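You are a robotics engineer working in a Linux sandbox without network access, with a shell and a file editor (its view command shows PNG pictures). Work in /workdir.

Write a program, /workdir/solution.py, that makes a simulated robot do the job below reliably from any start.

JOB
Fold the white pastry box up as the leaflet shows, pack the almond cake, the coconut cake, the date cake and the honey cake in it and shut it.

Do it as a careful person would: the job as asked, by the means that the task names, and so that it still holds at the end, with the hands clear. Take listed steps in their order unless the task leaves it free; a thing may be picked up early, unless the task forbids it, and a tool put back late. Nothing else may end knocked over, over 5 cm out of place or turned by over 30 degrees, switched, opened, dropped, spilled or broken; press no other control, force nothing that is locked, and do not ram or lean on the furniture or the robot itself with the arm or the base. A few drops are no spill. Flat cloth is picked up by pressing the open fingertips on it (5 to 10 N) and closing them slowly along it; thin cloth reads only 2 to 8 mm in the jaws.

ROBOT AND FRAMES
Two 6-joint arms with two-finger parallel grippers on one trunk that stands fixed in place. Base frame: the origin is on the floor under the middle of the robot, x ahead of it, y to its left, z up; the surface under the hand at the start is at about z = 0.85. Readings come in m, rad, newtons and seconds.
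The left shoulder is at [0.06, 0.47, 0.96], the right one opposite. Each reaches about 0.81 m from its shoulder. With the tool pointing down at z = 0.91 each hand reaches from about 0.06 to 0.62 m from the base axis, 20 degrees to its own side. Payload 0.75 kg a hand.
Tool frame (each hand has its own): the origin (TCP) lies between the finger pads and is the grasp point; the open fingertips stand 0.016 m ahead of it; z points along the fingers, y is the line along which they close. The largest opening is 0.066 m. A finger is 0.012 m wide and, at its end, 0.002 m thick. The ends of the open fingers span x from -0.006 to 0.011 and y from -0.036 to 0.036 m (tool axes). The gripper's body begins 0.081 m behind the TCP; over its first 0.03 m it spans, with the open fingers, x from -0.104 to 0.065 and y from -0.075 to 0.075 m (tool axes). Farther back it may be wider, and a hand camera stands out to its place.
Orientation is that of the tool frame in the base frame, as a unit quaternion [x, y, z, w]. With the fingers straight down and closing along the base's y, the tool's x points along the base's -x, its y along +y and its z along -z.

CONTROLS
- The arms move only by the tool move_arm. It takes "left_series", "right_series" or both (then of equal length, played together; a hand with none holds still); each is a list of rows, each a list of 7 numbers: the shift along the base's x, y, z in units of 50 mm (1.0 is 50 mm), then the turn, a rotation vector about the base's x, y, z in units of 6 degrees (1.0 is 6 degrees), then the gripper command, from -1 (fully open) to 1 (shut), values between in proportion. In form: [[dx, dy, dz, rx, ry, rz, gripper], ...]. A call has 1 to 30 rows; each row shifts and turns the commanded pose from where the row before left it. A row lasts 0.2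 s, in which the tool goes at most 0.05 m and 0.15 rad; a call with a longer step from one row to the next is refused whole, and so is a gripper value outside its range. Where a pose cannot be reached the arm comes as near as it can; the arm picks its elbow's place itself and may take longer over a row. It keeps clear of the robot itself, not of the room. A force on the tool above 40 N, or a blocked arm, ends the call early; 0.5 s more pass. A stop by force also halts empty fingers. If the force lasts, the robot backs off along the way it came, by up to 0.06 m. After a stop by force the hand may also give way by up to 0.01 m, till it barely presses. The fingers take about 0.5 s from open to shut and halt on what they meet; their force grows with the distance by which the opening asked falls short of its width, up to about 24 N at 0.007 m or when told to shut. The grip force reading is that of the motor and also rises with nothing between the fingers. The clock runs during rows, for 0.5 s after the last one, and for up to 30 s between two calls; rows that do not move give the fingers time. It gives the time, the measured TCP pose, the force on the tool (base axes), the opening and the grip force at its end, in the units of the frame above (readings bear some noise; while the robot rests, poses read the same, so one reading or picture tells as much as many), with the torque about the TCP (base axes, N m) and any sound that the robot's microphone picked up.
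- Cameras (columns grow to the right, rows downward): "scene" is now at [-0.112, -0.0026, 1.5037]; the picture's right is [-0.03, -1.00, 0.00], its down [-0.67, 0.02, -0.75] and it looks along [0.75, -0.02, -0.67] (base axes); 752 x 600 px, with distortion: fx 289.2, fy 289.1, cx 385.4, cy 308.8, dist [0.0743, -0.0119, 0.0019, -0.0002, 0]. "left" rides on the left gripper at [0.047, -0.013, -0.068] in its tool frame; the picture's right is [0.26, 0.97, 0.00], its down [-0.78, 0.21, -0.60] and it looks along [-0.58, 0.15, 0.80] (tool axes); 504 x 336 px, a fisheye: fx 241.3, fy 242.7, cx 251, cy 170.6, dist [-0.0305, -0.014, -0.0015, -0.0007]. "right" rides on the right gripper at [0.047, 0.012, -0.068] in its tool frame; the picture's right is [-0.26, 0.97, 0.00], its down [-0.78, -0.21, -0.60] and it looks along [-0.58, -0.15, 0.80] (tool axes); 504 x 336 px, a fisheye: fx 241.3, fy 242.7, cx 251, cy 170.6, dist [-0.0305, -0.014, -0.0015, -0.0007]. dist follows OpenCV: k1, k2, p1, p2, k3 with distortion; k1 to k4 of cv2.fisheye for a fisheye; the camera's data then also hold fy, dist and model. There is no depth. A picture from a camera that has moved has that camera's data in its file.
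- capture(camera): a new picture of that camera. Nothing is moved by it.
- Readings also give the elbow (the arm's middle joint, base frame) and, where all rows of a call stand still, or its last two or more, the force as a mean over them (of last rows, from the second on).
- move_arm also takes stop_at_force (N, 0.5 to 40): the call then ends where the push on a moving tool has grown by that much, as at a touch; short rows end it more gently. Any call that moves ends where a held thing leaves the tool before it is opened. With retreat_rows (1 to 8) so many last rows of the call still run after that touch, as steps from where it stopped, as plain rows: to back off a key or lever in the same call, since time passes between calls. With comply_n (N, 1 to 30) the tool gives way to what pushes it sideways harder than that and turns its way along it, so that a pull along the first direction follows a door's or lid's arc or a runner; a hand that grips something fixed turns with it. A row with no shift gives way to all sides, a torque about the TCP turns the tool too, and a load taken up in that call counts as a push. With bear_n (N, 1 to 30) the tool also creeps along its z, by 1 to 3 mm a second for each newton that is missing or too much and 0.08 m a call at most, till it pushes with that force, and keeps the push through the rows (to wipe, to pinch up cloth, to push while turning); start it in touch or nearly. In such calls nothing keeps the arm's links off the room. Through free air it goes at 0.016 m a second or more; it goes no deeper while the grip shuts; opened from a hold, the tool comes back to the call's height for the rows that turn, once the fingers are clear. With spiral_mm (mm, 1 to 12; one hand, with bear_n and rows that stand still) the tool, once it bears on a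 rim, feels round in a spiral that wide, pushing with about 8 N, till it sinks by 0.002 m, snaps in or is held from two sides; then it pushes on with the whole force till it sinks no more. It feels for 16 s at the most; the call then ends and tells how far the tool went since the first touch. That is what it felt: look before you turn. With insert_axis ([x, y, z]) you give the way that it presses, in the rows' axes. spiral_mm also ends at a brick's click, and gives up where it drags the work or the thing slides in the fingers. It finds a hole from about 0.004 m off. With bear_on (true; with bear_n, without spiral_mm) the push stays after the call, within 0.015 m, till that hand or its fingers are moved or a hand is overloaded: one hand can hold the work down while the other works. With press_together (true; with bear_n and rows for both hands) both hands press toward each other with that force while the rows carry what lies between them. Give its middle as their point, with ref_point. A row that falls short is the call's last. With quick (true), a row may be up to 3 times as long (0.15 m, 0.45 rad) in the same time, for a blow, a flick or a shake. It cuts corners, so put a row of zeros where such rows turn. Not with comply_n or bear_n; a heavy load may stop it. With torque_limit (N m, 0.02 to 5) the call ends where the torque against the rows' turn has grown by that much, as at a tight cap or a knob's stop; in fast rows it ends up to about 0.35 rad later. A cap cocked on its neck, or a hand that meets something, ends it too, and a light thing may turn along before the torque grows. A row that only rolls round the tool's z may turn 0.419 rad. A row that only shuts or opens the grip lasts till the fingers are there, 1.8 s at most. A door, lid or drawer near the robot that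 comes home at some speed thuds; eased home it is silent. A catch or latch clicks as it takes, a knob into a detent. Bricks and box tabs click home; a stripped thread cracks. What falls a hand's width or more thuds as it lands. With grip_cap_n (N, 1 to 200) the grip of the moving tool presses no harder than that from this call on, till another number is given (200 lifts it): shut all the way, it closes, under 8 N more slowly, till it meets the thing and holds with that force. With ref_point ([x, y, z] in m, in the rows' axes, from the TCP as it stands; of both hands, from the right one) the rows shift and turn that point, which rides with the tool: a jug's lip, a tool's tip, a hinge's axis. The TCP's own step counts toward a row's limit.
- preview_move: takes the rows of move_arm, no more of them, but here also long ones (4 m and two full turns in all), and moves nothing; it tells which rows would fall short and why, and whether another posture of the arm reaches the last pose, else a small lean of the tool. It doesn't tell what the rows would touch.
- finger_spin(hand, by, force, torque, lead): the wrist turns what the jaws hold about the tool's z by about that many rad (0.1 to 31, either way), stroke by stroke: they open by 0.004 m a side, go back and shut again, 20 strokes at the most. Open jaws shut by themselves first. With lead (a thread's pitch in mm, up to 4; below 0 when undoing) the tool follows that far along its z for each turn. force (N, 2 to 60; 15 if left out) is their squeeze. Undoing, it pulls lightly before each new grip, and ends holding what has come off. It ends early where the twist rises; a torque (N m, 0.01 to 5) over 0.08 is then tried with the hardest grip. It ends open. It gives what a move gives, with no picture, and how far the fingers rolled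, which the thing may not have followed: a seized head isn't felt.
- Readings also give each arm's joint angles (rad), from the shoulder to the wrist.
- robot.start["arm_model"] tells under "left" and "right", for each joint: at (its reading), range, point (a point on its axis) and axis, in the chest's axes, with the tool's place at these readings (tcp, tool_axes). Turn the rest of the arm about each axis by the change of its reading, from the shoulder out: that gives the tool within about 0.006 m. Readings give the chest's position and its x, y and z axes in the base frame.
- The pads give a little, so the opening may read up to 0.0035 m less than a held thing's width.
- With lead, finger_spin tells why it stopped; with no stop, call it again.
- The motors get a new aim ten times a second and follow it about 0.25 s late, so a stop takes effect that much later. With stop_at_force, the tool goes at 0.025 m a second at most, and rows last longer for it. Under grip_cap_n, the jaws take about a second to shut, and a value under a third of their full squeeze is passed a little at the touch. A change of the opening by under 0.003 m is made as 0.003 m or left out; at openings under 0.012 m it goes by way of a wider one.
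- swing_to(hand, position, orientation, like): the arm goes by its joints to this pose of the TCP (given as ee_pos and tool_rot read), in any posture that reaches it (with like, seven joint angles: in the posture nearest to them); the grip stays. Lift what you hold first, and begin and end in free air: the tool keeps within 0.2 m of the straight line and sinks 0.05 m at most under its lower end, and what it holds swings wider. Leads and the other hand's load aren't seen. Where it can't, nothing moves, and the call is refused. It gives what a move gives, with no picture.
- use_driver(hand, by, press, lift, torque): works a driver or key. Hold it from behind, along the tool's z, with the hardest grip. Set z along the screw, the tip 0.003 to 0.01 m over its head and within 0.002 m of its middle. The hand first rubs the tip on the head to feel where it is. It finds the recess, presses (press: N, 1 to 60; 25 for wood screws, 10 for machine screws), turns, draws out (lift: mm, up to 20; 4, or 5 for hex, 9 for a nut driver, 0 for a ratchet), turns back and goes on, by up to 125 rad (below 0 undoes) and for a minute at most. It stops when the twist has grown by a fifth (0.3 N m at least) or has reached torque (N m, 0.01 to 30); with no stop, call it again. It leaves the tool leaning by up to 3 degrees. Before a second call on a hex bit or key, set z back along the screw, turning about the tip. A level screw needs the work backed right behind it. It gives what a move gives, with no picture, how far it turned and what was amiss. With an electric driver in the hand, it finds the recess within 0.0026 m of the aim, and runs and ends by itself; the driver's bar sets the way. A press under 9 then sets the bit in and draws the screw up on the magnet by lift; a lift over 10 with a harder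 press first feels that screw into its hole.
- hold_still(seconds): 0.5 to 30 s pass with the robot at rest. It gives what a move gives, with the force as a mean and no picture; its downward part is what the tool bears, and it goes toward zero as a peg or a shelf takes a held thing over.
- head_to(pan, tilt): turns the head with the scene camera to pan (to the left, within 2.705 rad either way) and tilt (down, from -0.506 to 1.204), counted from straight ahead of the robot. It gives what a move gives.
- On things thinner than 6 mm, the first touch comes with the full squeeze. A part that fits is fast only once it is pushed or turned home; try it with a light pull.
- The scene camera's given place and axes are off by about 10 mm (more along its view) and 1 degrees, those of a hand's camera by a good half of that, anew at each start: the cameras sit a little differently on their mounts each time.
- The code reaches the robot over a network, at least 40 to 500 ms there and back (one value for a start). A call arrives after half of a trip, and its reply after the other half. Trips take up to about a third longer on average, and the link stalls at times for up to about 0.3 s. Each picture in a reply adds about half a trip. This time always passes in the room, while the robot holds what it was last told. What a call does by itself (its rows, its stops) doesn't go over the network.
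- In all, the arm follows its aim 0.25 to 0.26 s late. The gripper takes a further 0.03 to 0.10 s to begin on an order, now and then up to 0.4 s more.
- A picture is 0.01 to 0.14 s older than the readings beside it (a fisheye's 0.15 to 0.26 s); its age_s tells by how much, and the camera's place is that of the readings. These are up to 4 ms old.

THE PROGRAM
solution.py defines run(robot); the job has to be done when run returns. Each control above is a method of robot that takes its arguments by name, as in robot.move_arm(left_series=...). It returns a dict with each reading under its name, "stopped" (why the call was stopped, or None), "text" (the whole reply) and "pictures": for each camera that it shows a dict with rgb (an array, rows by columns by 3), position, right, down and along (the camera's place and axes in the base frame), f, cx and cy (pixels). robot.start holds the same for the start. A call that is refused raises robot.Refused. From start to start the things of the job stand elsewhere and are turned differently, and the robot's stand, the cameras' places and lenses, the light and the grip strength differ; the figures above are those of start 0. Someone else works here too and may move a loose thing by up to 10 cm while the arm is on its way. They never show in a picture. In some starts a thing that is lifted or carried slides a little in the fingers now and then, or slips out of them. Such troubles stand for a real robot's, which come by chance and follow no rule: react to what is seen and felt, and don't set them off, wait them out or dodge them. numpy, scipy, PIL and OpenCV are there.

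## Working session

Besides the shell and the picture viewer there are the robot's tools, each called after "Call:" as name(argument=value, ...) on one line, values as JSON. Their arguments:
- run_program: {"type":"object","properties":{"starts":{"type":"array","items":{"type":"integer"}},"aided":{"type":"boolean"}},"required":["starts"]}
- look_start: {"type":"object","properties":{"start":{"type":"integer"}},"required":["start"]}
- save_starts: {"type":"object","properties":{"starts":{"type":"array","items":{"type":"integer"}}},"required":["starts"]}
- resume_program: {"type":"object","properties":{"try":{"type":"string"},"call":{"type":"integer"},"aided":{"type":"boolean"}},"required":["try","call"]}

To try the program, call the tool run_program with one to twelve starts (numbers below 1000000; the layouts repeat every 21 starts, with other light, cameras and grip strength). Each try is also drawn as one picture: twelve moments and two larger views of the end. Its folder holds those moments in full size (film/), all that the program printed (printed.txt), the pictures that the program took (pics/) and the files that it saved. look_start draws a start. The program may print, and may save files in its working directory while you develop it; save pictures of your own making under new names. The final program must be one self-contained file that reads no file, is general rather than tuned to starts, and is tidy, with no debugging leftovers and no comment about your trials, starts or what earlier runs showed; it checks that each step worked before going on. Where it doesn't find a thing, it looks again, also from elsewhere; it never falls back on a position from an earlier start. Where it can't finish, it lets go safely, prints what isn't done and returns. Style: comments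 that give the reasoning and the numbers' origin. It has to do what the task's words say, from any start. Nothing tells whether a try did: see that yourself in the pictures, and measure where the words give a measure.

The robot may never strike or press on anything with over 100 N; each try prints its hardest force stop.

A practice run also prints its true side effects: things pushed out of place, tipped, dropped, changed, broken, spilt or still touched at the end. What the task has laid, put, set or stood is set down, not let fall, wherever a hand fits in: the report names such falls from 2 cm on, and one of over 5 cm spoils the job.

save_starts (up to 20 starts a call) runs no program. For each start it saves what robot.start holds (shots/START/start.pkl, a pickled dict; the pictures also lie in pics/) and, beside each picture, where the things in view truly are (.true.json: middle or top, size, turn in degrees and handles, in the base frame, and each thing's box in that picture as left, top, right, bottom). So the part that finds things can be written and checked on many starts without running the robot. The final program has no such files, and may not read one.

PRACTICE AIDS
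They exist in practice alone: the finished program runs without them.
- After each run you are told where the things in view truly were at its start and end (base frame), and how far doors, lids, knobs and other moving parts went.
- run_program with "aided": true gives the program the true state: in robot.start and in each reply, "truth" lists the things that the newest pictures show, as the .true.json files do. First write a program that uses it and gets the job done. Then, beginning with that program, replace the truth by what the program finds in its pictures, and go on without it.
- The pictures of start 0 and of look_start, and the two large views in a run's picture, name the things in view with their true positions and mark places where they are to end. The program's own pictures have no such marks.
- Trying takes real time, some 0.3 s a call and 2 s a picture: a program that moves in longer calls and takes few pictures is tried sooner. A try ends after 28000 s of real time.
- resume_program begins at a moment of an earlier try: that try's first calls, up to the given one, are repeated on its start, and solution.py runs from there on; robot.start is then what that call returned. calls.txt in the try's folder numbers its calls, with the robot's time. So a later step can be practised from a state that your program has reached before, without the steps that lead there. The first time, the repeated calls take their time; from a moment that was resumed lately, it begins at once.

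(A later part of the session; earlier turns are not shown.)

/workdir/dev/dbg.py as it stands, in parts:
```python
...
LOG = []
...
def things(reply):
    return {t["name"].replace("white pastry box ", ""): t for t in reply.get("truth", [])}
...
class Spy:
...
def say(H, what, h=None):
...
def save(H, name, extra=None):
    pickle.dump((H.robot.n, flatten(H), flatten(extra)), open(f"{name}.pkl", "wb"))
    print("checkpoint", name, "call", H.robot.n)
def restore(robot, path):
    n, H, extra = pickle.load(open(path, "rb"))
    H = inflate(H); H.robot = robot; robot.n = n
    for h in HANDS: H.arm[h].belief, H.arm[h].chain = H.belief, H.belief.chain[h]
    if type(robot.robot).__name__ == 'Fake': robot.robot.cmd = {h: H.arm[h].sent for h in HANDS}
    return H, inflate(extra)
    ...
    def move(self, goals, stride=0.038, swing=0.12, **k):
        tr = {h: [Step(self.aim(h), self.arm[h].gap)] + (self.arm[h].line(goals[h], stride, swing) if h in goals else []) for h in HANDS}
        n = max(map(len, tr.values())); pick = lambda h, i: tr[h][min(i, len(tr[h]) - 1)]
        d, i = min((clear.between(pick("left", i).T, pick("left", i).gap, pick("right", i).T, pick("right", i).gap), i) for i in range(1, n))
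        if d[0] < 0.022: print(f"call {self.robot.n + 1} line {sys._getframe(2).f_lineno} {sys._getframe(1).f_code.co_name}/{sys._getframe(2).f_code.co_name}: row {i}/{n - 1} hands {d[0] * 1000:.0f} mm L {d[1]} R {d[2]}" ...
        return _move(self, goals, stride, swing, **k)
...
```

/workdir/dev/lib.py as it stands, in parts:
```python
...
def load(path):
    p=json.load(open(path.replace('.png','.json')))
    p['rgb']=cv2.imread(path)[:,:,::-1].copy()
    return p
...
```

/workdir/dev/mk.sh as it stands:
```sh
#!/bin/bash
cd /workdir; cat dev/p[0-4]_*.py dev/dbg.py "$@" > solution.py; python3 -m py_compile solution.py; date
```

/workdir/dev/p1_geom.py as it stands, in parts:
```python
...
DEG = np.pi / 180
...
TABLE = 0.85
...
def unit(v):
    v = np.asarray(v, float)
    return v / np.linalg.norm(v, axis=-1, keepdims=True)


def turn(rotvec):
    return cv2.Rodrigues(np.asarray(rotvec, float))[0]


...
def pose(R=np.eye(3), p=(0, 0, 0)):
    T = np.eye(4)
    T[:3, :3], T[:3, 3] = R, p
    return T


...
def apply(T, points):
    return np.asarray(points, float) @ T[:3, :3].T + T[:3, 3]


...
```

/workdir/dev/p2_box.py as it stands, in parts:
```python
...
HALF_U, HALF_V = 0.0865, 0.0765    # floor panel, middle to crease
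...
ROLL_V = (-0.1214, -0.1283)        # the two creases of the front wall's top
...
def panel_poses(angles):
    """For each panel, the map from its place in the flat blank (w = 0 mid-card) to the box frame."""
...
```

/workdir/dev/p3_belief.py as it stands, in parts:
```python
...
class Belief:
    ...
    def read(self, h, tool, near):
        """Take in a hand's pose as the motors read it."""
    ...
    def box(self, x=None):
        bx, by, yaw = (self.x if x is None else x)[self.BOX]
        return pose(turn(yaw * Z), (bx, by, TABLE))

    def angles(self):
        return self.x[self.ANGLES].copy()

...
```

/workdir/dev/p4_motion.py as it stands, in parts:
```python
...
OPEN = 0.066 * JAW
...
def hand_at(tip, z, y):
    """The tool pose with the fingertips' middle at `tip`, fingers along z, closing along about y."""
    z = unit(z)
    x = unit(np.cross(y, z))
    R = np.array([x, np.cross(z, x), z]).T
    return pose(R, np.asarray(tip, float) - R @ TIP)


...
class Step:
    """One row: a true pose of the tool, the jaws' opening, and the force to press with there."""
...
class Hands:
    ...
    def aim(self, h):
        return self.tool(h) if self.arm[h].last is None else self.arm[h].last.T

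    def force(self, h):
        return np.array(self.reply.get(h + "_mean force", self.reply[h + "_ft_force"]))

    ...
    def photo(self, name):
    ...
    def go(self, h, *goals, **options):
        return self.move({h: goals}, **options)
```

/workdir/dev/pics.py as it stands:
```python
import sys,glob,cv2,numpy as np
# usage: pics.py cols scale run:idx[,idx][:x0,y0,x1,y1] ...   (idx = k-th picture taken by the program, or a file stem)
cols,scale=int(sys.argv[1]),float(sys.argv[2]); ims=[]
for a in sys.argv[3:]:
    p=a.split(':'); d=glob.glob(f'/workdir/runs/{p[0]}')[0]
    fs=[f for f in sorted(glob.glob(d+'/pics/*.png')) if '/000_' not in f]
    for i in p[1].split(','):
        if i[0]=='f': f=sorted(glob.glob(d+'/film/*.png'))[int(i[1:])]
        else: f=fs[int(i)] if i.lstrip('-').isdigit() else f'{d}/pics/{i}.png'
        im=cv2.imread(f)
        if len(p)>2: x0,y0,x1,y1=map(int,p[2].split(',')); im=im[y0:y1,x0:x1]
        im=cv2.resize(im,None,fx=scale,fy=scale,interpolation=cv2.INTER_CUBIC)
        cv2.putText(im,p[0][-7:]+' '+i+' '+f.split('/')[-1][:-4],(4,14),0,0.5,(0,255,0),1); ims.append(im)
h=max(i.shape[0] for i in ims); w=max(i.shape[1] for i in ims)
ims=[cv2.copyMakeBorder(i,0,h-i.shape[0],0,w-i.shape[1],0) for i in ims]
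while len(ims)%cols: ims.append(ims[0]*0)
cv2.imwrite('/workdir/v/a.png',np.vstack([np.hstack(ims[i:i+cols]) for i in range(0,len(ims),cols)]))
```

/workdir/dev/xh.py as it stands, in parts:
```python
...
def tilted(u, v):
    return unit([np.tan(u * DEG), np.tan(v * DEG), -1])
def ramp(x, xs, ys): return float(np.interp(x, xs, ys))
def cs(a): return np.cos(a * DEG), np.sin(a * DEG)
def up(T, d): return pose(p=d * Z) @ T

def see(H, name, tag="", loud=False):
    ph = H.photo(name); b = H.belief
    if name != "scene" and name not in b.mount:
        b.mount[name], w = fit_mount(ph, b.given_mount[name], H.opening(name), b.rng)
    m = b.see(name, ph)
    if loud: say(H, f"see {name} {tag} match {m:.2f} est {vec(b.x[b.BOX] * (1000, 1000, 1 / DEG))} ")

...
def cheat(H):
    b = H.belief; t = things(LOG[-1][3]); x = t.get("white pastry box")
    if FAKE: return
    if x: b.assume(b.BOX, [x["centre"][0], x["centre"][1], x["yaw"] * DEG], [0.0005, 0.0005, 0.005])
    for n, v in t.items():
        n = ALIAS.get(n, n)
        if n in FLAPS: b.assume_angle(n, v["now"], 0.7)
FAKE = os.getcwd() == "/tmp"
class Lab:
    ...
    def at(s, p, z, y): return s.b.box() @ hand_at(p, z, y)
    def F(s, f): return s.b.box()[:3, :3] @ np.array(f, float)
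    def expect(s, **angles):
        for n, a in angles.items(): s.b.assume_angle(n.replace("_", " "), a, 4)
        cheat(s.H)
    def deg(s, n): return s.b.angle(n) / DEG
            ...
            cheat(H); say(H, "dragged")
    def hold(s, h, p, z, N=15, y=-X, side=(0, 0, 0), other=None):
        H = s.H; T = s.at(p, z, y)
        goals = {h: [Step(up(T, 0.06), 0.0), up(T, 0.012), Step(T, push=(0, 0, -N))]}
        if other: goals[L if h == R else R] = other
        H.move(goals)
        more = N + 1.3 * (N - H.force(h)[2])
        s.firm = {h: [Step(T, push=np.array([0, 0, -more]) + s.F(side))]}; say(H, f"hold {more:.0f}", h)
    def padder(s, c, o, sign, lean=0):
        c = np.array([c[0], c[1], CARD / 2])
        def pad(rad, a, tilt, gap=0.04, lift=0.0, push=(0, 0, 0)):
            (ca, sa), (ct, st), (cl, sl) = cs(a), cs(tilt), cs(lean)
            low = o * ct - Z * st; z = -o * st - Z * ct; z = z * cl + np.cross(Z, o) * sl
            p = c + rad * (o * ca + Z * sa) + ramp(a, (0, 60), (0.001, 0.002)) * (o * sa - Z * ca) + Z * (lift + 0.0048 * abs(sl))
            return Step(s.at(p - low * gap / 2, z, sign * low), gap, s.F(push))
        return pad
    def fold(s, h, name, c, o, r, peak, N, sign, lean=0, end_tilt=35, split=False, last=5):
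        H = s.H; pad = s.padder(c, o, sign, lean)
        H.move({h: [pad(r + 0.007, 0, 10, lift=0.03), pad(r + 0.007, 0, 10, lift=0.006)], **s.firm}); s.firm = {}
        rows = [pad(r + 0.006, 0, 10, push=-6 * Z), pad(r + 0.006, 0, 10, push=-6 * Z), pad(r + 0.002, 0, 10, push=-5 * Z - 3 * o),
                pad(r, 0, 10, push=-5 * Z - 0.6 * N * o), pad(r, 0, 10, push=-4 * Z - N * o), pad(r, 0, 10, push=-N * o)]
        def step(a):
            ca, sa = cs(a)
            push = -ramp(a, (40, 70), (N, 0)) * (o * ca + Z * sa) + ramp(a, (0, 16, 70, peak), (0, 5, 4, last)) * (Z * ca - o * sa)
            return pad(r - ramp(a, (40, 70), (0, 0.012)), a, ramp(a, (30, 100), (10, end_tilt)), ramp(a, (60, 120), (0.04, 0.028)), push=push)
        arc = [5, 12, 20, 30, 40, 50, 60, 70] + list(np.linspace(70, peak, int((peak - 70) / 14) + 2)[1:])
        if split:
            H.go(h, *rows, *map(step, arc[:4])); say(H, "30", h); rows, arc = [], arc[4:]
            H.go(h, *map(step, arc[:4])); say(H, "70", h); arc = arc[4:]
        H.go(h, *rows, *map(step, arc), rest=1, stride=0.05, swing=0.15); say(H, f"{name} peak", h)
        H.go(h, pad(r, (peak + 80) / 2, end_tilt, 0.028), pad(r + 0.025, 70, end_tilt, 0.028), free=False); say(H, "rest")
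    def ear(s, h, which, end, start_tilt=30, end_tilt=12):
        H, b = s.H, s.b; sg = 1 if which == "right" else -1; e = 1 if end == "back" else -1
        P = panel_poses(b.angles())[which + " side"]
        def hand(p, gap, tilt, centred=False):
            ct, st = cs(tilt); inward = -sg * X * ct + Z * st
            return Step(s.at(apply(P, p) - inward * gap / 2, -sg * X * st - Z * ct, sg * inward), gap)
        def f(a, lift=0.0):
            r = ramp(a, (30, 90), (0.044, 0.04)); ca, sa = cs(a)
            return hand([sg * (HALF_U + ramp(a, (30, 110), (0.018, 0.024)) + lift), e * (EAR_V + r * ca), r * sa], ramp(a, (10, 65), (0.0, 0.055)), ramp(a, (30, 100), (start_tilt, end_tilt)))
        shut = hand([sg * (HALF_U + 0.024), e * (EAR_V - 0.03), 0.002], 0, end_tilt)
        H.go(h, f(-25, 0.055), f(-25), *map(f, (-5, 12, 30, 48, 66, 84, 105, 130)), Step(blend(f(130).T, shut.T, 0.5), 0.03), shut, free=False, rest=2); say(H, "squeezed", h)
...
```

```bash
cd /workdir; python3 - <<'E'
import pickle,numpy as np
np.set_printoptions(precision=2,suppress=True,linewidth=200)
for s in (63,84):
    log=pickle.load(open(f'runs/015_start{s}/log.pkl','rb'))
    for n,a,k,r in log:
        if n==14:
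            print(s,n,a,np.array(k['left_series']),r['stopped'],r['left_ee_pos'],r['left_ft_force'],r['left_joint angles'])
            print(r['text'][:600] if s==63 else '')
E
grep -h "ls=1[3-7][0-9]" runs/01[0-3]*/out.txt runs/00*/out.txt 2>/dev/null | cut -c1-170 | tail -12
python3 dev/pics.py 3 0.9 015_start0:-1 015_start126:-2,-1
```

```text
63 14 move_arm [[-0.08 -0.72 -0.17  0.18 -0.01  0.04  1.  ]
 [-0.09 -0.72 -0.16  0.19  0.02  0.01  1.  ]
 [-0.07  0.04 -0.58  0.05  0.12 -0.03  1.  ]
 [ 0.01  0.   -0.48  0.01 -0.01  0.04  1.  ]
 [-0.15  0.19 -0.66  0.46  0.33 -0.11  1.  ]] stopped in row 5 (left hand): the force on the tool passed its limit at 40 N (the readings are from after the stop); the commanded pose is now the measured one [0.3936, 0.1538, 0.8734] [-1.0, 0.6, 0.6] [0.623, 0.4, 0.0, 1.702, 0.393, 0.946, 0.372]
time: 29.6
left_ee_pos: [0.3936, 0.1538, 0.8734]
left_tool_rot: [0.017, 0.985, -0.166, -0.036]
left_ft_force: [-1.0, 0.6, 0.6]
left_moment: [0.0, -0.05, -0.08]
left_opening: 0.0
left_finger_force: 0.1
left_joint angles: [0.623, 0.4, 0.0, 1.702, 0.393, 0.946, 0.372]
left_elbow: [0.199, 0.3701, 1.213]
right_ee_pos: [0.359, -0.0149, 0.901]
right_tool_rot: [0.026, 0.991, 0.134, 0.011]
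right_ft_force: [2.5, 4.0, 0.9]
right_moment: [-0.11, 0.04, 0.01]
right_opening: 0.0391
right_finger_force: 0.2
right_joint angles: [0.941, 0.565, 0.0, 1.304, 0.154, 1.044, 0.93]
right_elbow: [0.1841, -0.3, 1.1818]
l
84 14 move_arm [[-0.05 -0.71 -0.17  0.17 -0.    0.05  1.  ]
 [-0.07 -0.72 -0.16  0.18  0.02  0.01  1.  ]
 [-0.07  0.04 -0.58  0.06  0.12 -0.04  1.  ]
 [ 0.01 -0.   -0.48  0.01 -0.    0.03  1.  ]
 [-0.15  0.19 -0.66  0.47  0.33 -0.11  1.  ]] None [0.3907, 0.1528, 0.8713] [-1.3, 2.3, 20.1] [0.635, 0.396, 0.0, 1.71, 0.377, 0.935, 0.421]

[31 t=56] arc 145 tip -47.0,3.6,35.1 off -4.7,3.6,2.8 F -9,-7,7 op 40.8 gf 0.1 box 358,102,-94 lbe=-6 lfe=-6 ls=138 
[36 t=80] arc 145 tip -46.6,3.5,35.5 off -4.3,3.5,3.1 F -7,-6,5 op 40.5 gf 0.3 box 358,100,-92 lbe=-2 lfe=-2 ls=136 
```

View /workdir/v/a.png

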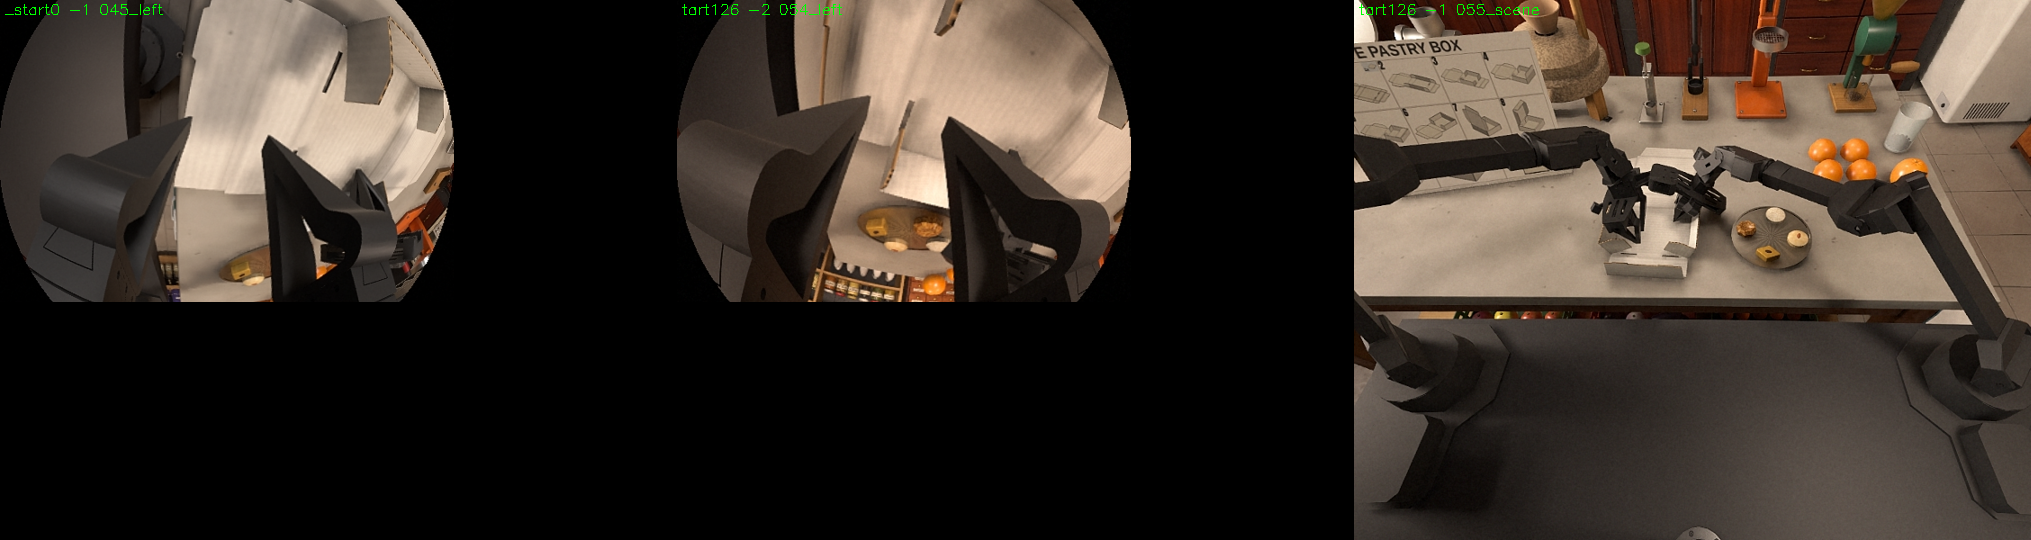

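```bash
cd /workdir; python3 - <<'E'
s=open('dev/xh.py').read()
old=s[s.index("    def hold(s, h"):s.index("    def padder")]
new='''    def hold(s, h, p, z, N=15, y=-X, side=(0, 0, 0), other=None):
        H = s.H; T = s.at(p, z, y)
        goals = {h: [Step(up(T, 0.06), 0.0), up(T, 0.014), up(T, 0.002), Step(T, push=(0, 0, -N / 2)), Step(T, push=(0, 0, -N))]}
        if other: goals[L if h == R else R] = other
        H.move(goals)
        more = N + np.clip(1.3 * (N - H.force(h)[2]), -5, 12)
        s.firm = {h: [Step(T, push=np.array([0, 0, -more]) + s.F(side))]}; say(H, f"hold {more:.0f}", h)
    def carry(s, h, grip, goal, other=None):
        H, b = s.H, s.b; T = b.box() @ grip
        H.move({h: [Step(up(T, 0.05), 0.035), T, Step(T, 0.0)], **(other or {})}, rest=2, free=False)
        G = pose(turn(goal[2] * DEG * Z), (goal[0], goal[1], TABLE)) @ grip
        H.go(h, up(T, 0.003), up(G, 0.003), G, G, Step(G, 0.035), Step(G, 0.035), up(G, 0.06), free=False)
        b.x[b.BOX] = goal[0], goal[1], goal[2] * DEG; cheat(H); say(H, "carried", h)
    def front(s, h, u=-0.012, N=8, lean=12, split=True, sign=-1):
        H = s.H; r = 0.0955; o = -Y; pad = s.padder((u, -HALF_V), o, sign, lean)
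        def clamp(near, far, push=(0, 0, 0), tilt=None):
            near, far = np.array([u, *near]), np.array([u, *far]); g = unit(far - near) if tilt is None else np.array([0, *cs(tilt)])
            return Step(s.at((near + far) / 2, np.cross(g, X) + np.tan(lean * DEG) * X, -sign * g), np.linalg.norm(far - near), s.F(push))
        def along(p, gap, tilt): return np.array(p) + gap * np.array(cs(tilt))
        H.move({h: [pad(r + 0.008, 0, 10, lift=0.03), pad(r + 0.008, 0, 10, lift=0.006)], **s.firm}); s.firm = {}
        rows = [pad(r + 0.007, 0, 10, push=-4 * Z), pad(r + 0.007, 0, 10, push=-4 * Z), pad(r + 0.002, 0, 10, push=-3 * Z - 3 * o),
                pad(r, 0, 10, push=-3 * Z - N * o), pad(r, 0, 10, push=-N * o)]
        def step(a):
            ca, sa = cs(a)
            push = -ramp(a, (30, 60), (N, 0)) * (o * ca + Z * sa) + ramp(a, (0, 8), (0, 2.5)) * (Z * ca - o * sa)
            return pad(r - ramp(a, (30, 60), (0, 0.012)), a, ramp(a, (15, 70), (10, 35)), push=push)
        H.go(h, *rows, *map(step, (3, 7, 12, 20))); say(H, "20", h)
        if s.deg("front") + s.deg("top") < 8 and not FAKE and things(LOG[-1][3]).get("front wall", {}).get("now", 0) < 8: return False
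        H.go(h, *map(step, (30, 45, 60, 75, 88))); say(H, "88", h)
        def over(psi, gap, tilt):
            c, sn = cs(psi); p = (-0.0755 + 0.0385 * sn, 0.0475 + 0.0385 * c)
            return clamp(p, along(p, gap, tilt), 6.5 * (c * Y - sn * Z), tilt)
        H.go(h, over(15, 0.03, 35), over(35, 0.015, 30), over(55, 0.0, 20)); say(H, "55", h)
        H.go(h, over(72, 0.0, 10), over(88, 0.0, 0)); say(H, "over", h)
        far = (-0.037, 0.048)
        H.go(h, clamp(along(far, -0.03, -6), far, -7 * Z), clamp(along(far, -0.06, -5), far, -7 * Z), clamp(along(far, -0.06, 20), far, -7 * Z)); say(H, "straddle", h)
        H.go(h, clamp((-0.079, 0.027), (-0.038, 0.042), -7 * Z), clamp((-0.078, 0.024), (-0.041, 0.032), -6 * Z)); say(H, "115", h)
        H.go(h, clamp((-0.078, 0.019), (-0.051, 0.021), -5 * Z), clamp((-0.078, 0.016), (-0.06, 0.016), -3 * Z)); say(H, "160", h)
        H.go(h, clamp((-0.073, 0.015), (-0.073, 0.015), tilt=0), rest=3, free=False); say(H, "pinched", h)
        return True
'''
s=s.replace(old,new)
open('dev/xh.py','w').write(s)
E
cat > dev/x10.py <<'E'

def work(robot):
    H, _ = restore(robot, "/workdir/runs/015_start0/ears.pkl"); s = Lab(H); b, at = s.b, s.at
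    P = panel_poses(b.angles())["left side"]
    grip = hand_at(apply(P, (-HALF_U - 0.022, 0.0, 0)), P[:3, :3] @ X, P[:3, :3] @ -Z)
    H.move({R: [pose(p=s.F((0.02, 0, 0.06))) @ H.aim(R), at((0.12, 0.02, 0.09), tilted(-30, 0), -X)], L: [up(H.aim(L), 0.04)]})
    s.carry(L, grip, (0.412, 0.13, -92))
    s.hold(R, (0.04, 0.02, 0.0035), tilted(-33, 0), 22, other=[Step(at((-0.01, -0.15, 0.08), tilted(0, 10), Y), 0.04)])
    if not s.front(L): return
    pinch = H.aim(L)
    H.go(L, Step(pinch, 0.035), Step(pinch, 0.035), up(pinch, 0.06), rest=2, free=False); s.expect(front=90, top=90, inner=90, left_side=90, right_side=90); see(H, L, loud=True); H.photo("scene")
    save(H, "tray")
E
dev/mk.sh dev/xh.py dev/x10.py; FROM=runs/015_start0:34 START=0 python3 dev/fake.py 0 2>&1 | tail
```

```text
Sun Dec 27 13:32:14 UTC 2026
checkpoint tray call 50
end: call 50 time 106
```

Call:
resume_program(try="015_start0", call=34, aided=true)

```text
start 0: the program ran to its end; ended at 109 s after 16 calls; force stops 0; side effects: cake box is still touched; picture: runs/016_start0/film.png
truly, at the start (base frame, m): white pastry box middle [0.41, 0.189, 0.851], turned -94.0 degrees; almond cake middle [0.371, -0.217, 0.864], turned -14.0 degrees; white pastry box inside top [0.412, 0.189, 0.853], turned -94.0 degrees; coconut cake middle [0.443, -0.173, 0.864], turned -104.0 degrees; date cake middle [0.327, -0.145, 0.863], turned -104.0 degrees; honey cake middle [0.399, -0.101, 0.863], turned -14.0 degrees; white pastry box right front ear middle [0.301, 0.088, 0.851], turned to -0.0 degrees (shut 90.0, open 0.0); cake salver middle [0.385, -0.159, 0.853], turned -59.0 degrees; white pastry box wall top middle [0.285, 0.198, 0.851], turned to -0.0 degrees (shut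 90.0, open 0.0); white pastry box inner wall middle [0.26, 0.2, 0.851], turned to -0.0 degrees (shut 90.0, open 0.0); white pastry box front wall middle [0.311, 0.196, 0.851], turned to -0.0 degrees (shut 90.0, open 0.0); white pastry box right side middle [0.402, 0.08, 0.851], turned to 0.0 degrees (shut 90.0, open 0.0); white pastry box left front ear middle [0.316, 0.305, 0.851], turned to -0.0 degrees (shut 90.0, open 0.0); white pastry box right back ear middle [0.5, 0.073, 0.851], turned to 0.0 degrees (shut 90.0, open 0.0); white pastry box left side middle [0.418, 0.298, 0.851], turned to 0.0 degrees (shut 90.0, open 0.0); white pastry box back wall middle [0.509, 0.182, 0.851], turned to -0.0 degrees (shut 90.0, open 0.0)
truly, at the end (base frame, m): white pastry box middle [0.407, 0.127, 0.851], turned -93.0 degrees; almond cake middle [0.371, -0.217, 0.864], turned -14.0 degrees; white pastry box inside top [0.408, 0.127, 0.853], turned -93.0 degrees; coconut cake middle [0.443, -0.173, 0.864], turned -104.0 degrees; date cake middle [0.327, -0.145, 0.863], turned -104.0 degrees; honey cake middle [0.399, -0.101, 0.863], turned -14.0 degrees; white pastry box right side middle [0.402, 0.031, 0.872], turned to 64.4 degrees (shut 90.0, open 0.0); white pastry box right back ear middle [0.475, 0.05, 0.883], turned to 90.8 degrees (shut 90.0, open 0.0); white pastry box wall top middle [0.289, 0.133, 0.878], turned to -0.6 degrees (shut 90.0, open 0.0); white pastry box front wall middle [0.311, 0.132, 0.864], turned to 32.9 degrees (shut 90.0, open 0.0); white pastry box inner wall middle [0.268, 0.135, 0.891], turned to -0.4 degrees (shut 90.0, open 0.0); white pastry box left front ear middle [0.338, 0.202, 0.885], turned to 91.3 degrees (shut 90.0, open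 0.0); white pastry box back wall middle [0.506, 0.122, 0.851], turned to 0.1 degrees (shut 90.0, open 0.0); white pastry box right front ear middle [0.33, 0.061, 0.884], turned to 90.9 degrees (shut 90.0, open 0.0); white pastry box left side middle [0.412, 0.224, 0.872], turned to 63.1 degrees (shut 90.0, open 0.0); white pastry box left back ear middle [0.483, 0.197, 0.883], turned to 91.2 degrees (shut 90.0, open 0.0)
truly, parts that move: white pastry box right front ear turns from 90 (shut) to 0 (open) degrees: -0 at the start, -0 to 172 on the way, 90.9 at the end; white pastry box wall top turns from 90 (shut) to 0 (open) degrees: -0 at the start, -0.6 to 9.2 on the way, -0.6 at the end; white pastry box inner wall turns from 90 (shut) to 0 (open) degrees: -0 at the start, -0.4 to 8 on the way, -0.4 at the end; white pastry box front wall turns from 90 (shut) to 0 (open) degrees: -0 at the start, -0 to 80.7 on the way, 32.9 at the end; white pastry box right side turns from 90 (shut) to 0 (open) degrees: 0 at the start, 0 to 133 on the way, 64.4 at the end; white pastry box left front ear turns from 90 (shut) to 0 (open) degrees: -0 at the start, -1.5 to 172 on the way, 91.3 at the end; white pastry box right back ear turns from 90 (shut) to 0 (open) degrees: 0 at the start, 0 to 172 on the way, 90.8 at the end; white pastry box left side turns from 90 (shut) to 0 (open) degrees: 0 at the start, 0 to 135.1 on the way, 63.1 at the end
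checkpoint tray call 50
```

```bash
cd /workdir; d=$(ls -d runs/016*); cut -c1-250 $d/out.txt; python3 dev/pics.py 2 1 016*:-2,-1
```

```text
[37 t=87] carried tip -100.9,2.7,79.1 off -2.6,-0.5,-2.1 F -1,0,-4 op 35.2 gf 0.1 box 407,128,-93 lbe=91 lfe=91 ls=63 rbe=91 rfe=91 rs=64 
[38 t=91] hold 32 tip 41.1,17.7,0.7 off 1.1,-2.3,-2.8 F -9,6,14 op 0.0 gf 18.9 box 407,128,-93 lbe=91 lfe=91 ls=63 rbe=91 rfe=91 rs=64 
[40 t=94] 20 tip -13.2,-143.5,37.6 off -1.2,3.6,-0.4 F -1,-4,-4 op 41.7 gf 2.2 box 407,128,-93 fw=12 iw=8 lbe=91 lfe=91 ls=63 rbe=91 rfe=91 rs=64 wt=9 
[41 t=96] 88 tip -11.4,-65.8,95.3 off 0.6,-0.7,-2.0 F -4,-5,-0 op 40.7 gf 0.2 box 407,128,-93 fw=81 iw=6 lbe=91 lfe=91 ls=63 rbe=91 rfe=91 rs=64 wt=8 
[42 t=98] 55 tip -19.2,-40.6,66.1 off -7.2,3.4,-3.5 F -3,-4,0 op 0.0 gf 18.6 box 407,128,-93 fw=45 lbe=91 lfe=91 ls=63 rbe=91 rfe=91 rs=64 
[43 t=99] over tip -14.4,-39.5,44.6 off -2.4,-2.5,-4.2 F -4,-6,0 op 0.0 gf 18.4 box 407,128,-93 fw=45 lbe=91 lfe=91 ls=63 rbe=91 rfe=91 rs=64 
[44 t=101] straddle tip -13.8,-69.4,32.7 off -1.8,-4.2,-5.1 F 4,4,-1 op 60.1 gf 0.0 box 407,128,-93 fw=38 lbe=91 lfe=91 ls=63 rbe=91 rfe=91 rs=64 
[45 t=103] 115 tip -15.7,-61.8,23.0 off -3.7,-2.3,-5.0 F -3,-5,0 op 37.9 gf 0.1 box 407,128,-93 fw=38 lbe=91 lfe=91 ls=63 rbe=91 rfe=91 rs=64 
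[46 t=104] 160 tip -13.8,-70.1,14.3 off -1.8,-1.1,-1.7 F -4,-4,0 op 18.1 gf 0.1 box 407,127,-93 fw=38 lbe=91 lfe=91 ls=63 rbe=91 rfe=91 rs=64 
[47 t=106] pinched tip -11.6,-74.3,13.5 off 0.4,-1.3,-1.5 F 4,5,-1 op 0.0 gf 18.7 box 407,127,-93 fw=38 lbe=91 lfe=91 ls=63 rbe=91 rfe=91 rs=64 
[49 t=108] see left  match 0.75 est 407.0,127.0,-93.0  box 407,127,-93 fw=33 lbe=91 lfe=91 ls=63 rbe=91 rfe=91 rs=64 
```

```bash
cd /workdir; python3 - <<'E'
s=open('dev/xh.py').read()
s=s.replace('''over(15, 0.03, 35), over(35, 0.015, 30), over(55, 0.0, 20)); say(H, "55", h)
        H.go(h, over(72, 0.0, 10), over(88, 0.0, 0)); say(H, "over", h)''','''over(15, 0.035, 35), over(35, 0.035, 35), over(55, 0.035, 33)); say(H, "55", h)
        H.go(h, over(72, 0.035, 30), over(88, 0.03, 28)); say(H, "88", h)
        H.go(h, over(88, 0.015, 25), over(88, 0.0, 22), over(88, 0.0, 0)); say(H, "over", h)''')
open('dev/xh.py','w').write(s)
E
dev/mk.sh dev/xh.py dev/x10.py; FROM=runs/015_start0:34 START=0 python3 dev/fake.py 0 2>&1 | tail
```

```text
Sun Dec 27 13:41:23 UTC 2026
checkpoint tray call 51
end: call 51 time 108
```

Call:
resume_program(try="015_start0", call=34, aided=true)

```text
start 0: the program ran to its end; ended at 111 s after 17 calls; force stops 0; side effects: cake box is still touched; picture: runs/017_start0/film.png
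truly, at the start (base frame, m): white pastry box middle [0.41, 0.189, 0.851], turned -94.0 degrees; almond cake middle [0.371, -0.217, 0.864], turned -14.0 degrees; white pastry box inside top [0.412, 0.189, 0.853], turned -94.0 degrees; coconut cake middle [0.443, -0.173, 0.864], turned -104.0 degrees; date cake middle [0.327, -0.145, 0.863], turned -104.0 degrees; honey cake middle [0.399, -0.101, 0.863], turned -14.0 degrees; white pastry box right front ear middle [0.301, 0.088, 0.851], turned to -0.0 degrees (shut 90.0, open 0.0); cake salver middle [0.385, -0.159, 0.853], turned -59.0 degrees; white pastry box wall top middle [0.285, 0.198, 0.851], turned to -0.0 degrees (shut 90.0, open 0.0); white pastry box inner wall middle [0.26, 0.2, 0.851], turned to -0.0 degrees (shut 90.0, open 0.0); white pastry box front wall middle [0.311, 0.196, 0.851], turned to -0.0 degrees (shut 90.0, open 0.0); white pastry box right side middle [0.402, 0.08, 0.851], turned to 0.0 degrees (shut 90.0, open 0.0); white pastry box left front ear middle [0.316, 0.305, 0.851], turned to -0.0 degrees (shut 90.0, open 0.0); white pastry box right back ear middle [0.5, 0.073, 0.851], turned to 0.0 degrees (shut 90.0, open 0.0); white pastry box left side middle [0.418, 0.298, 0.851], turned to 0.0 degrees (shut 90.0, open 0.0); white pastry box back wall middle [0.509, 0.182, 0.851], turned to -0.0 degrees (shut 90.0, open 0.0)
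truly, at the end (base frame, m): white pastry box middle [0.407, 0.126, 0.851], turned -94.0 degrees; almond cake middle [0.371, -0.217, 0.864], turned -14.0 degrees; white pastry box inside top [0.408, 0.126, 0.853], turned -94.0 degrees; coconut cake middle [0.443, -0.173, 0.864], turned -104.0 degrees; date cake middle [0.327, -0.145, 0.863], turned -104.0 degrees; honey cake middle [0.399, -0.101, 0.863], turned -14.0 degrees; white pastry box inner wall middle [0.335, 0.131, 0.911], turned to 1.6 degrees (shut 90.0, open 0.0); white pastry box wall top middle [0.315, 0.132, 0.895], turned to 74.0 degrees (shut 90.0, open 0.0); white pastry box right side middle [0.4, 0.027, 0.87], turned to 55.7 degrees (shut 90.0, open 0.0); white pastry box right back ear middle [0.474, 0.044, 0.884], turned to 90.8 degrees (shut 90.0, open 0.0); white pastry box front wall middle [0.321, 0.132, 0.872], turned to 66.7 degrees (shut 90.0, open 0.0); white pastry box left front ear middle [0.342, 0.206, 0.886], turned to 97.9 degrees (shut 90.0, open 0.0); white pastry box back wall middle [0.506, 0.12, 0.851], turned to 0.1 degrees (shut 90.0, open 0.0); white pastry box right front ear middle [0.333, 0.055, 0.886], turned to 97.8 degrees (shut 90.0, open 0.0); white pastry box left side middle [0.413, 0.225, 0.87], turned to 55.8 degrees (shut 90.0, open 0.0); white pastry box left back ear middle [0.484, 0.2, 0.884], turned to 91.2 degrees (shut 90.0, open 0.0)
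truly, parts that move: white pastry box right front ear turns from 90 (shut) to 0 (open) degrees: -0 at the start, -0 to 170.3 on the way, 97.8 at the end; white pastry box wall top turns from 90 (shut) to 0 (open) degrees: -0 at the start, -0 to 133.9 on the way, 74 at the end; white pastry box inner wall turns from 90 (shut) to 0 (open) degrees: -0 at the start, -3.3 to 12.7 on the way, 1.6 at the end; white pastry box front wall turns from 90 (shut) to 0 (open) degrees: -0 at the start, -0 to 113.5 on the way, 66.7 at the end; white pastry box right side turns from 90 (shut) to 0 (open) degrees: 0 at the start, 0 to 64.4 on the way, 55.7 at the end; white pastry box left front ear turns from 90 (shut) to 0 (open) degrees: -0 at the start, -0 to 170.4 on the way, 97.9 at the end; white pastry box right back ear turns from 90 (shut) to 0 (open) degrees: 0 at the start, 0 to 90.9 on the way, 90.8 at the end; white pastry box left side turns from 90 (shut) to 0 (open) degrees: 0 at the start, 0 to 64.1 on the way, 55.8 at the end
checkpoint tray call 51
```

```bash
cd /workdir; d=$(ls -d runs/017*); cut -c1-250 $d/out.txt; python3 dev/pics.py 2 1 017*:-2,-1
```

```text
[37 t=87] carried tip -101.7,2.6,79.3 off -2.3,-0.5,-2.0 F -0,-0,-4 op 35.2 gf 0.1 box 407,127,-93 lbe=91 lfe=91 ls=63 rbe=91 rfe=91 rs=64 
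[38 t=90] hold 31 tip 41.1,18.6,0.8 off 1.1,-1.4,-2.7 F -6,5,15 op 0.0 gf 19.0 box 407,127,-93 lbe=91 lfe=91 ls=63 rbe=91 rfe=91 rs=64 
[40 t=94] 20 tip -13.3,-143.8,37.1 off -1.3,3.3,-1.0 F -2,-5,-4 op 41.7 gf 2.5 box 407,127,-93 fw=12 iw=8 lbe=91 lfe=91 ls=63 rbe=91 rfe=91 rs=64 wt=9 
[41 t=96] 88 tip -12.1,-64.7,95.4 off -0.1,0.3,-1.9 F -3,-6,-1 op 40.7 gf 0.7 box 407,127,-93 fw=82 iw=6 lbe=91 lfe=91 ls=63 rbe=91 rfe=91 rs=64 wt=7 
[42 t=98] 55 tip -15.3,-27.2,81.8 off -3.3,2.1,2.6 F -7,-9,8 op 35.5 gf 0.1 box 407,127,-94 fw=105 iw=12 lbe=91 lfe=131 ls=62 rbe=91 rfe=135 rs=63 wt=16 
[43 t=99] 88 tip -14.3,-20.4,59.7 off -2.3,3.4,3.8 F -4,-3,6 op 29.1 gf 0.2 box 407,127,-94 fw=109 iw=13 lbe=91 lfe=146 ls=61 rbe=91 rfe=146 rs=61 wt=48 
[44 t=101] over tip -13.9,-33.6,52.2 off -1.9,3.5,3.3 F -3,-2,6 op 0.0 gf 19.1 box 407,126,-94 fw=109 iw=10 lbe=91 lfe=146 ls=60 rbe=91 rfe=146 rs=60 wt=50 
[45 t=103] straddle tip -13.9,-63.3,41.2 off -1.9,1.9,3.5 F 3,6,4 op 60.8 gf 1.7 box 407,126,-94 fw=108 iw=8 lbe=91 lfe=146 ls=59 rbe=91 rfe=146 rs=59 wt=53 
[46 t=105] 115 tip -13.9,-55.7,31.3 off -1.9,3.8,3.3 F -3,-3,7 op 38.3 gf 1.3 box 407,126,-94 fw=114 iw=8 lbe=91 lfe=166 ls=58 rbe=91 rfe=166 rs=58 wt=84 
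[47 t=106] 160 tip -13.8,-55.8,28.9 off -1.8,13.2,12.9 F -5,1,12 op 21.2 gf 10.6 box 407,126,-94 fw=111 iw=3 lbe=91 lfe=170 ls=56 rbe=91 rfe=170 rs=56 wt=115 
[48 t=108] pinched tip -14.0,-62.9,32.1 off -2.0,10.1,17.1 F -3,3,15 op 14.7 gf 21.1 box 407,126,-94 fw=101 iw=-3 lbe=91 lfe=168 ls=56 rbe=91 rfe=168 rs=56 wt=134 
[50 t=110] see left  match 0.76 est 407.0,126.0,-93.9  box 407,126,-94 fw=67 iw=2 lbe=91 lfe=98 ls=56 rbe=91 rfe=98 rs=56 wt=74 
```

```bash
cd /workdir; cat >> dev/xh.py <<'E'


def front_pose(s, front, top, inner):
    q = s.b.angles()
    q[:3] = np.array([front, top, inner]) * DEG
    return panel_poses(q)["inner"]

def precrease(s, h, u=-0.012, N=8, lean=10, peak=105, sign=-1, away=None):
    H = s.H; r = 0.0955; o = -Y; pad = s.padder((u, -HALF_V), o, sign, lean)
    def fork(front, top, inner, gap=0.0, rho=0.009, push=(0, 0, 0), lead=0):
        P = front_pose(s, front, top, inner); Q = front_pose(s, front, top, inner + lead)[:3, :3]
        return Step(s.at(apply(P, (u, ROLL_V[1] - rho, 0)), Q @ Y + np.tan(lean * DEG) * X, -sign * Q @ Z), gap, s.F(push))
    H.move({h: [pad(r + 0.008, 0, 10, lift=0.03), pad(r + 0.008, 0, 10, lift=0.006)], **s.firm}); s.firm = {}
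    rows = [pad(r + 0.007, 0, 10, push=-4 * Z), pad(r + 0.007, 0, 10, push=-4 * Z), pad(r + 0.002, 0, 10, push=-3 * Z - 3 * o),
            pad(r, 0, 10, push=-3 * Z - N * o), pad(r, 0, 10, push=-N * o)]
    def step(a):
        ca, sa = cs(a)
        push = -ramp(a, (20, 40), (N, 0)) * (o * ca + Z * sa) + ramp(a, (0, 8), (0, 2.5)) * (Z * ca - o * sa)
        return pad(r - ramp(a, (20, 40), (0, 0.015)), a, ramp(a, (12, 40), (10, 35)), push=push)
    H.go(h, *rows, *map(step, (3, 7, 12, 20, 30, 40))); say(H, "40", h)
    if not FAKE and things(LOG[-1][3]).get("front wall", {}).get("now", 0) < 8: return False
    H.go(h, pad(0.062, 45, 35, 0.03, push=3 * Z), fork(42, 7, 7, 0.015), fork(42, 7, 7), fork(42, 7, 7), free=False); say(H, "forked", h)
    path = [fork(ramp(t, (0, 0.7), (42, 3)), 7 + 5 * t, 7 + (peak - 7) * t, push=-4.5 * Z * min(1, 2 * t), lead=6 * min(1, 3 * t)) for t in np.linspace(0.125, 1, 8)]
    H.move({h: path, **(away or {})}, rest=1, free=False); say(H, "bent", h)
    rest = 0.585 * (peak - 13)
    H.go(h, fork(5, 6, (peak + rest) / 2), fork(12, 0, rest), fork(12, 0, rest, 0.025), fork(12, 0, rest, 0.03, 0.065), free=False); s.expect(front=12, top=0, inner=rest); say(H, "let go", h)
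    return True

def roll(s, h, u=-0.012, lean=10, sign=-1, tilt=38, wall=90):
    H = s.H; pad = s.padder((u, -HALF_V), -Y, sign, lean)
    def clamp(near, far, push=(0, 0, 0), tilt=None):
        near, far = np.array([u, *near]), np.array([u, *far]); g = unit(far - near) if tilt is None else np.array([0, *cs(tilt)])
        return Step(s.at((near + far) / 2, np.cross(g, X) + np.tan(lean * DEG) * X, -sign * g), np.linalg.norm(far - near), s.F(push))
    def roof(front, top, inner, rho=0.034): return apply(front_pose(s, front, top, inner), (u, ROLL_V[1] - rho, -0.0014))[1:]
    def face(front, r): return (-HALF_V - r * cs(front)[0] - 0.0014 * cs(front)[1], 0.0014 + r * cs(front)[1] - 0.0014 * cs(front)[0])
    iw = s.deg("inner")
    H.move({h: [pad(0.085, 0, tilt, OPEN, lift=0.03), pad(0.07, 0, tilt, OPEN, lift=0.003), pad(0.056, 0, tilt, OPEN, lift=0.002),
         pad(0.047, 0, tilt, OPEN, lift=0.002, push=2 * Y),
         *[pad(ramp(a, (0, 20, 60), (0.047, 0.043, 0.036)), a, ramp(a, (20, 75), (tilt, 56)), OPEN, push=4 * (Z * cs(a)[0] + Y * cs(a)[1])) for a in (10, 20, 32, 45, 60, 75, wall)]], **s.firm}, rest=1); s.firm = {}
    say(H, "front up", h)
    H.go(h, clamp(face(wall, 0.036), roof(wall, 0, iw - 5), 4 * Y), clamp(face(wall, 0.036), roof(wall, 5, iw + 20), 2 * Y - 2 * Z), clamp(face(wall, 0.034), roof(wall, 10, 95), 2 * Y - 5 * Z), rest=1); say(H, "95", h)
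    H.go(h, clamp(face(wall, 0.03), roof(wall, 12, 112), 2 * Y - 5 * Z), clamp(face(wall, 0.026), roof(wall, 13, 130), 2 * Y - 4 * Z), rest=1); say(H, "130", h)
    H.go(h, clamp(face(wall, 0.021), roof(wall, 35, 120), 2 * Y - 4 * Z), clamp(face(wall, 0.017), roof(wall, 65, 100), Y - 5 * Z), rest=1); say(H, "165", h)
    H.go(h, clamp((-0.073, 0.013), (-0.073, 0.013), -3 * Z, tilt=0), rest=3, free=False); say(H, "pinched", h)
E
cat > dev/x10.py <<'E'

def work(robot):
    H, _ = restore(robot, "/workdir/runs/015_start0/ears.pkl"); s = Lab(H); b, at = s.b, s.at
    P = panel_poses(b.angles())["left side"]
    grip = hand_at(apply(P, (-HALF_U - 0.022, 0.0, 0)), P[:3, :3] @ X, P[:3, :3] @ -Z)
    H.move({R: [pose(p=s.F((0.02, 0, 0.06))) @ H.aim(R), at((0.12, 0.02, 0.09), tilted(-30, 0), -X)], L: [up(H.aim(L), 0.04)]})
    s.carry(L, grip, (0.412, 0.13, -92))
    s.hold(R, (0.04, 0.02, 0.0035), tilted(-33, 0), 22, other=[Step(at((-0.01, -0.15, 0.08), tilted(0, 10), Y), 0.04)])
    if not precrease(s, L, away={R: [pose(p=s.F((0.02, 0, 0.04))) @ H.aim(R), at((0.16, 0.05, 0.09), tilted(-33, 0), -X)]}): return
    s.hold(R, (0.04, 0.03, 0.0035), tilted(-33, 0), 18)
    roll(s, L)
    pinch = H.aim(L); H.photo("scene"); H.photo(R)
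    H.go(L, Step(pinch, 0.035), Step(pinch, 0.035), up(pinch, 0.06), rest=2, free=False); s.expect(front=90, top=90, inner=90, left_side=90, right_side=90); see(H, L, loud=True); H.photo("scene")
    save(H, "tray")
E
dev/mk.sh dev/xh.py dev/x10.py; FROM=runs/015_start0:34 START=0 python3 dev/fake.py 0 2>&1 | tail
```

```text
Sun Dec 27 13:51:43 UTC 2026
call 47 line 980 go/roll: row 4/4 hands 19 mm L bar R bar
call 48 line 981 go/roll: row 1/2 hands 19 mm L bar R bar
call 49 line 982 go/roll: row 1/1 hands 20 mm L bar R bar
call 52 line 995 go/work: row 1/4 hands 20 mm L bar R bar
checkpoint tray call 54
end: call 54 time 118
```

Call:
resume_program(try="015_start0", call=34, aided=true)

```text
start 0: the program ran to its end; ended at 123 s after 20 calls; force stops 1, the hardest at 40 N; side effects: cake box inner is still touched; picture: runs/018_start0/film.png
truly, at the start (base frame, m): white pastry box middle [0.41, 0.189, 0.851], turned -94.0 degrees; almond cake middle [0.371, -0.217, 0.864], turned -14.0 degrees; white pastry box inside top [0.412, 0.189, 0.853], turned -94.0 degrees; coconut cake middle [0.443, -0.173, 0.864], turned -104.0 degrees; date cake middle [0.327, -0.145, 0.863], turned -104.0 degrees; honey cake middle [0.399, -0.101, 0.863], turned -14.0 degrees; white pastry box right front ear middle [0.301, 0.088, 0.851], turned to -0.0 degrees (shut 90.0, open 0.0); cake salver middle [0.385, -0.159, 0.853], turned -59.0 degrees; white pastry box wall top middle [0.285, 0.198, 0.851], turned to -0.0 degrees (shut 90.0, open 0.0); white pastry box inner wall middle [0.26, 0.2, 0.851], turned to -0.0 degrees (shut 90.0, open 0.0); white pastry box front wall middle [0.311, 0.196, 0.851], turned to -0.0 degrees (shut 90.0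, open 0.0); white pastry box right side middle [0.402, 0.08, 0.851], turned to 0.0 degrees (shut 90.0, open 0.0); white pastry box left front ear middle [0.316, 0.305, 0.851], turned to -0.0 degrees (shut 90.0, open 0.0); white pastry box right back ear middle [0.5, 0.073, 0.851], turned to 0.0 degrees (shut 90.0, open 0.0); white pastry box left side middle [0.418, 0.298, 0.851], turned to 0.0 degrees (shut 90.0, open 0.0); white pastry box back wall middle [0.509, 0.182, 0.851], turned to -0.0 degrees (shut 90.0, open 0.0)
truly, at the end (base frame, m): white pastry box middle [0.396, 0.128, 0.851], turned -92.0 degrees; almond cake middle [0.371, -0.217, 0.864], turned -14.0 degrees; white pastry box inside top [0.397, 0.128, 0.853], turned -92.0 degrees; coconut cake middle [0.443, -0.173, 0.864], turned -104.0 degrees; date cake middle [0.327, -0.145, 0.863], turned -104.0 degrees; honey cake middle [0.399, -0.101, 0.863], turned -14.0 degrees; white pastry box inner wall middle [0.31, 0.131, 0.916], turned to 60.4 degrees (shut 90.0, open 0.0); white pastry box right back ear middle [0.466, 0.055, 0.881], turned to 90.5 degrees (shut 90.0, open 0.0); white pastry box wall top middle [0.298, 0.132, 0.895], turned to 2.0 degrees (shut 90.0, open 0.0); white pastry box right side middle [0.392, 0.034, 0.873], turned to 69.5 degrees (shut 90.0, open 0.0); white pastry box back wall middle [0.495, 0.124, 0.851], turned to 0.0 degrees (shut 90.0, open 0.0); white pastry box front wall middle [0.309, 0.131, 0.872], turned to 64.2 degrees (shut 90.0, open 0.0); white pastry box left front ear middle [0.326, 0.198, 0.882], turned to 91.3 degrees (shut 90.0, open 0.0); white pastry box right front ear middle [0.32, 0.063, 0.883], turned to 91.0 degrees (shut 90.0, open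 0.0); white pastry box left back ear middle [0.471, 0.195, 0.881], turned to 90.9 degrees (shut 90.0, open 0.0); white pastry box left side middle [0.399, 0.222, 0.873], turned to 70.4 degrees (shut 90.0, open 0.0)
truly, parts that move: white pastry box right front ear turns from 90 (shut) to 0 (open) degrees: -0 at the start, -0 to 127.7 on the way, 91 at the end; white pastry box wall top turns from 90 (shut) to 0 (open) degrees: -0 at the start, -0 to 11 on the way, 2 at the end; white pastry box inner wall turns from 90 (shut) to 0 (open) degrees: -0 at the start, -0 to 106.6 on the way, 60.4 at the end; white pastry box front wall turns from 90 (shut) to 0 (open) degrees: -0 at the start, -0 to 99.3 on the way, 64.2 at the end; white pastry box right side turns from 90 (shut) to 0 (open) degrees: 0 at the start, 0 to 75.7 on the way, 69.5 at the end; white pastry box left front ear turns from 90 (shut) to 0 (open) degrees: -0 at the start, -0 to 126.1 on the way, 91.3 at the end; white pastry box right back ear turns from 90 (shut) to 0 (open) degrees: 0 at the start, 0 to 90.9 on the way, 90.5 at the end; white pastry box left side turns from 90 (shut) to 0 (open) degrees: 0 at the start, 0 to 75.9 on the way, 70.4 at the end
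checkpoint tray call 54
```

```bash
cd /workdir; d=$(ls -d runs/018*); cut -c1-250 $d/out.txt | sed 's/ [lr]be=9[01]//g'; python3 dev/pics.py 2 1.3 018*:-3,-2 018*:-4,-1:130,200,634,536
```

```text
[37 t=87] carried tip -99.6,4.2,79.3 off -2.2,-0.0,-1.9 F -0,-0,-4 op 35.2 gf 0.1 box 406,129,-93 lfe=91 ls=63 rfe=91 rs=64 
[38 t=90] hold 32 tip 41.8,18.3,0.7 off 1.8,-1.7,-2.8 F -9,6,14 op 0.0 gf 18.9 box 406,129,-93 lfe=91 ls=63 rfe=91 rs=64 
[40 t=96] 40 tip -10.1,-124.3,65.0 off 1.9,-1.4,0.8 F 5,-0,-1 op 40.7 gf 0.9 box 406,128,-93 fw=31 iw=10 lfe=91 ls=63 rfe=91 rs=64 wt=11 
[41 t=98] forked tip -10.8,-122.9,43.3 off 1.2,-3.5,-0.9 F 1,-0,1 op 2.1 gf 23.5 box 406,128,-93 fw=37 iw=9 lfe=91 ls=63 rfe=91 rs=64 wt=9 
[42 t=102] bent tip -10.2,-119.6,17.8 off 1.8,3.9,4.4 F -1,-2,10 op 2.1 gf 23.8 box 406,126,-94 fw=7 iw=107 lfe=95 ls=64 rfe=91 rs=64 wt=10 
[43 t=105] let go tip -11.8,-153.4,72.3 off 0.9,-0.9,0.9 F -1,-1,-3 op 30.0 gf 0.0 box 405,131,-92 fw=11 iw=55 lfe=91 ls=63 rfe=91 rs=64 
[44 t=108] hold 24 tip 41.9,25.6,0.6 off 1.9,-4.4,-2.9 F -5,5,14 op 0.0 gf 18.6 box 405,131,-92 fw=11 iw=55 lfe=91 ls=63 rfe=91 rs=64 
[45 t=112] front up tip -11.7,-61.1,65.7 off 0.3,-1.7,-0.9 F -3,-6,-0 op 68.3 gf 0.1 box 405,131,-92 fw=86 iw=54 lfe=93 ls=63 rfe=92 rs=64 
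[46 t=114] 95 tip -12.8,-55.5,53.4 off -0.8,4.5,12.9 F -12,-13,18 op 36.5 gf 0.1 box 405,131,-92 fw=99 iw=59 lfe=121 ls=70 rfe=120 rs=71 wt=10 
[47 t=116] 130 tip -13.2,-49.6,56.6 off -1.2,16.1,29.6 F -13,-11,30 op 23.6 gf 0.0 box 405,131,-92 fw=99 iw=62 lfe=123 ls=71 rfe=123 rs=72 wt=11 
[48 t=117] 165 tip -12.9,-46.8,56.9 off -0.0,0.0,0.0 F 1,-1,4 op 16.8 gf 0.0 box 406,130,-92 fw=99 iw=67 lfe=124 ls=72 rfe=128 rs=72 wt=8 ['stopped in row 3 (left hand): the force on the tool passed its limit a']
[49 t=119] pinched tip -12.9,-38.3,53.6 off -0.9,34.7,40.6 F -3,10,34 op 0.0 gf 16.9 box 406,130,-92 fw=97 iw=75 lfe=126 ls=76 rfe=127 rs=75 wt=8 
[53 t=122] see left  match 0.80 est 396.0,128.0,-92.0  box 396,128,-92 fw=64 iw=60 lfe=91 ls=70 rfe=91 rs=70 wt=2 
```

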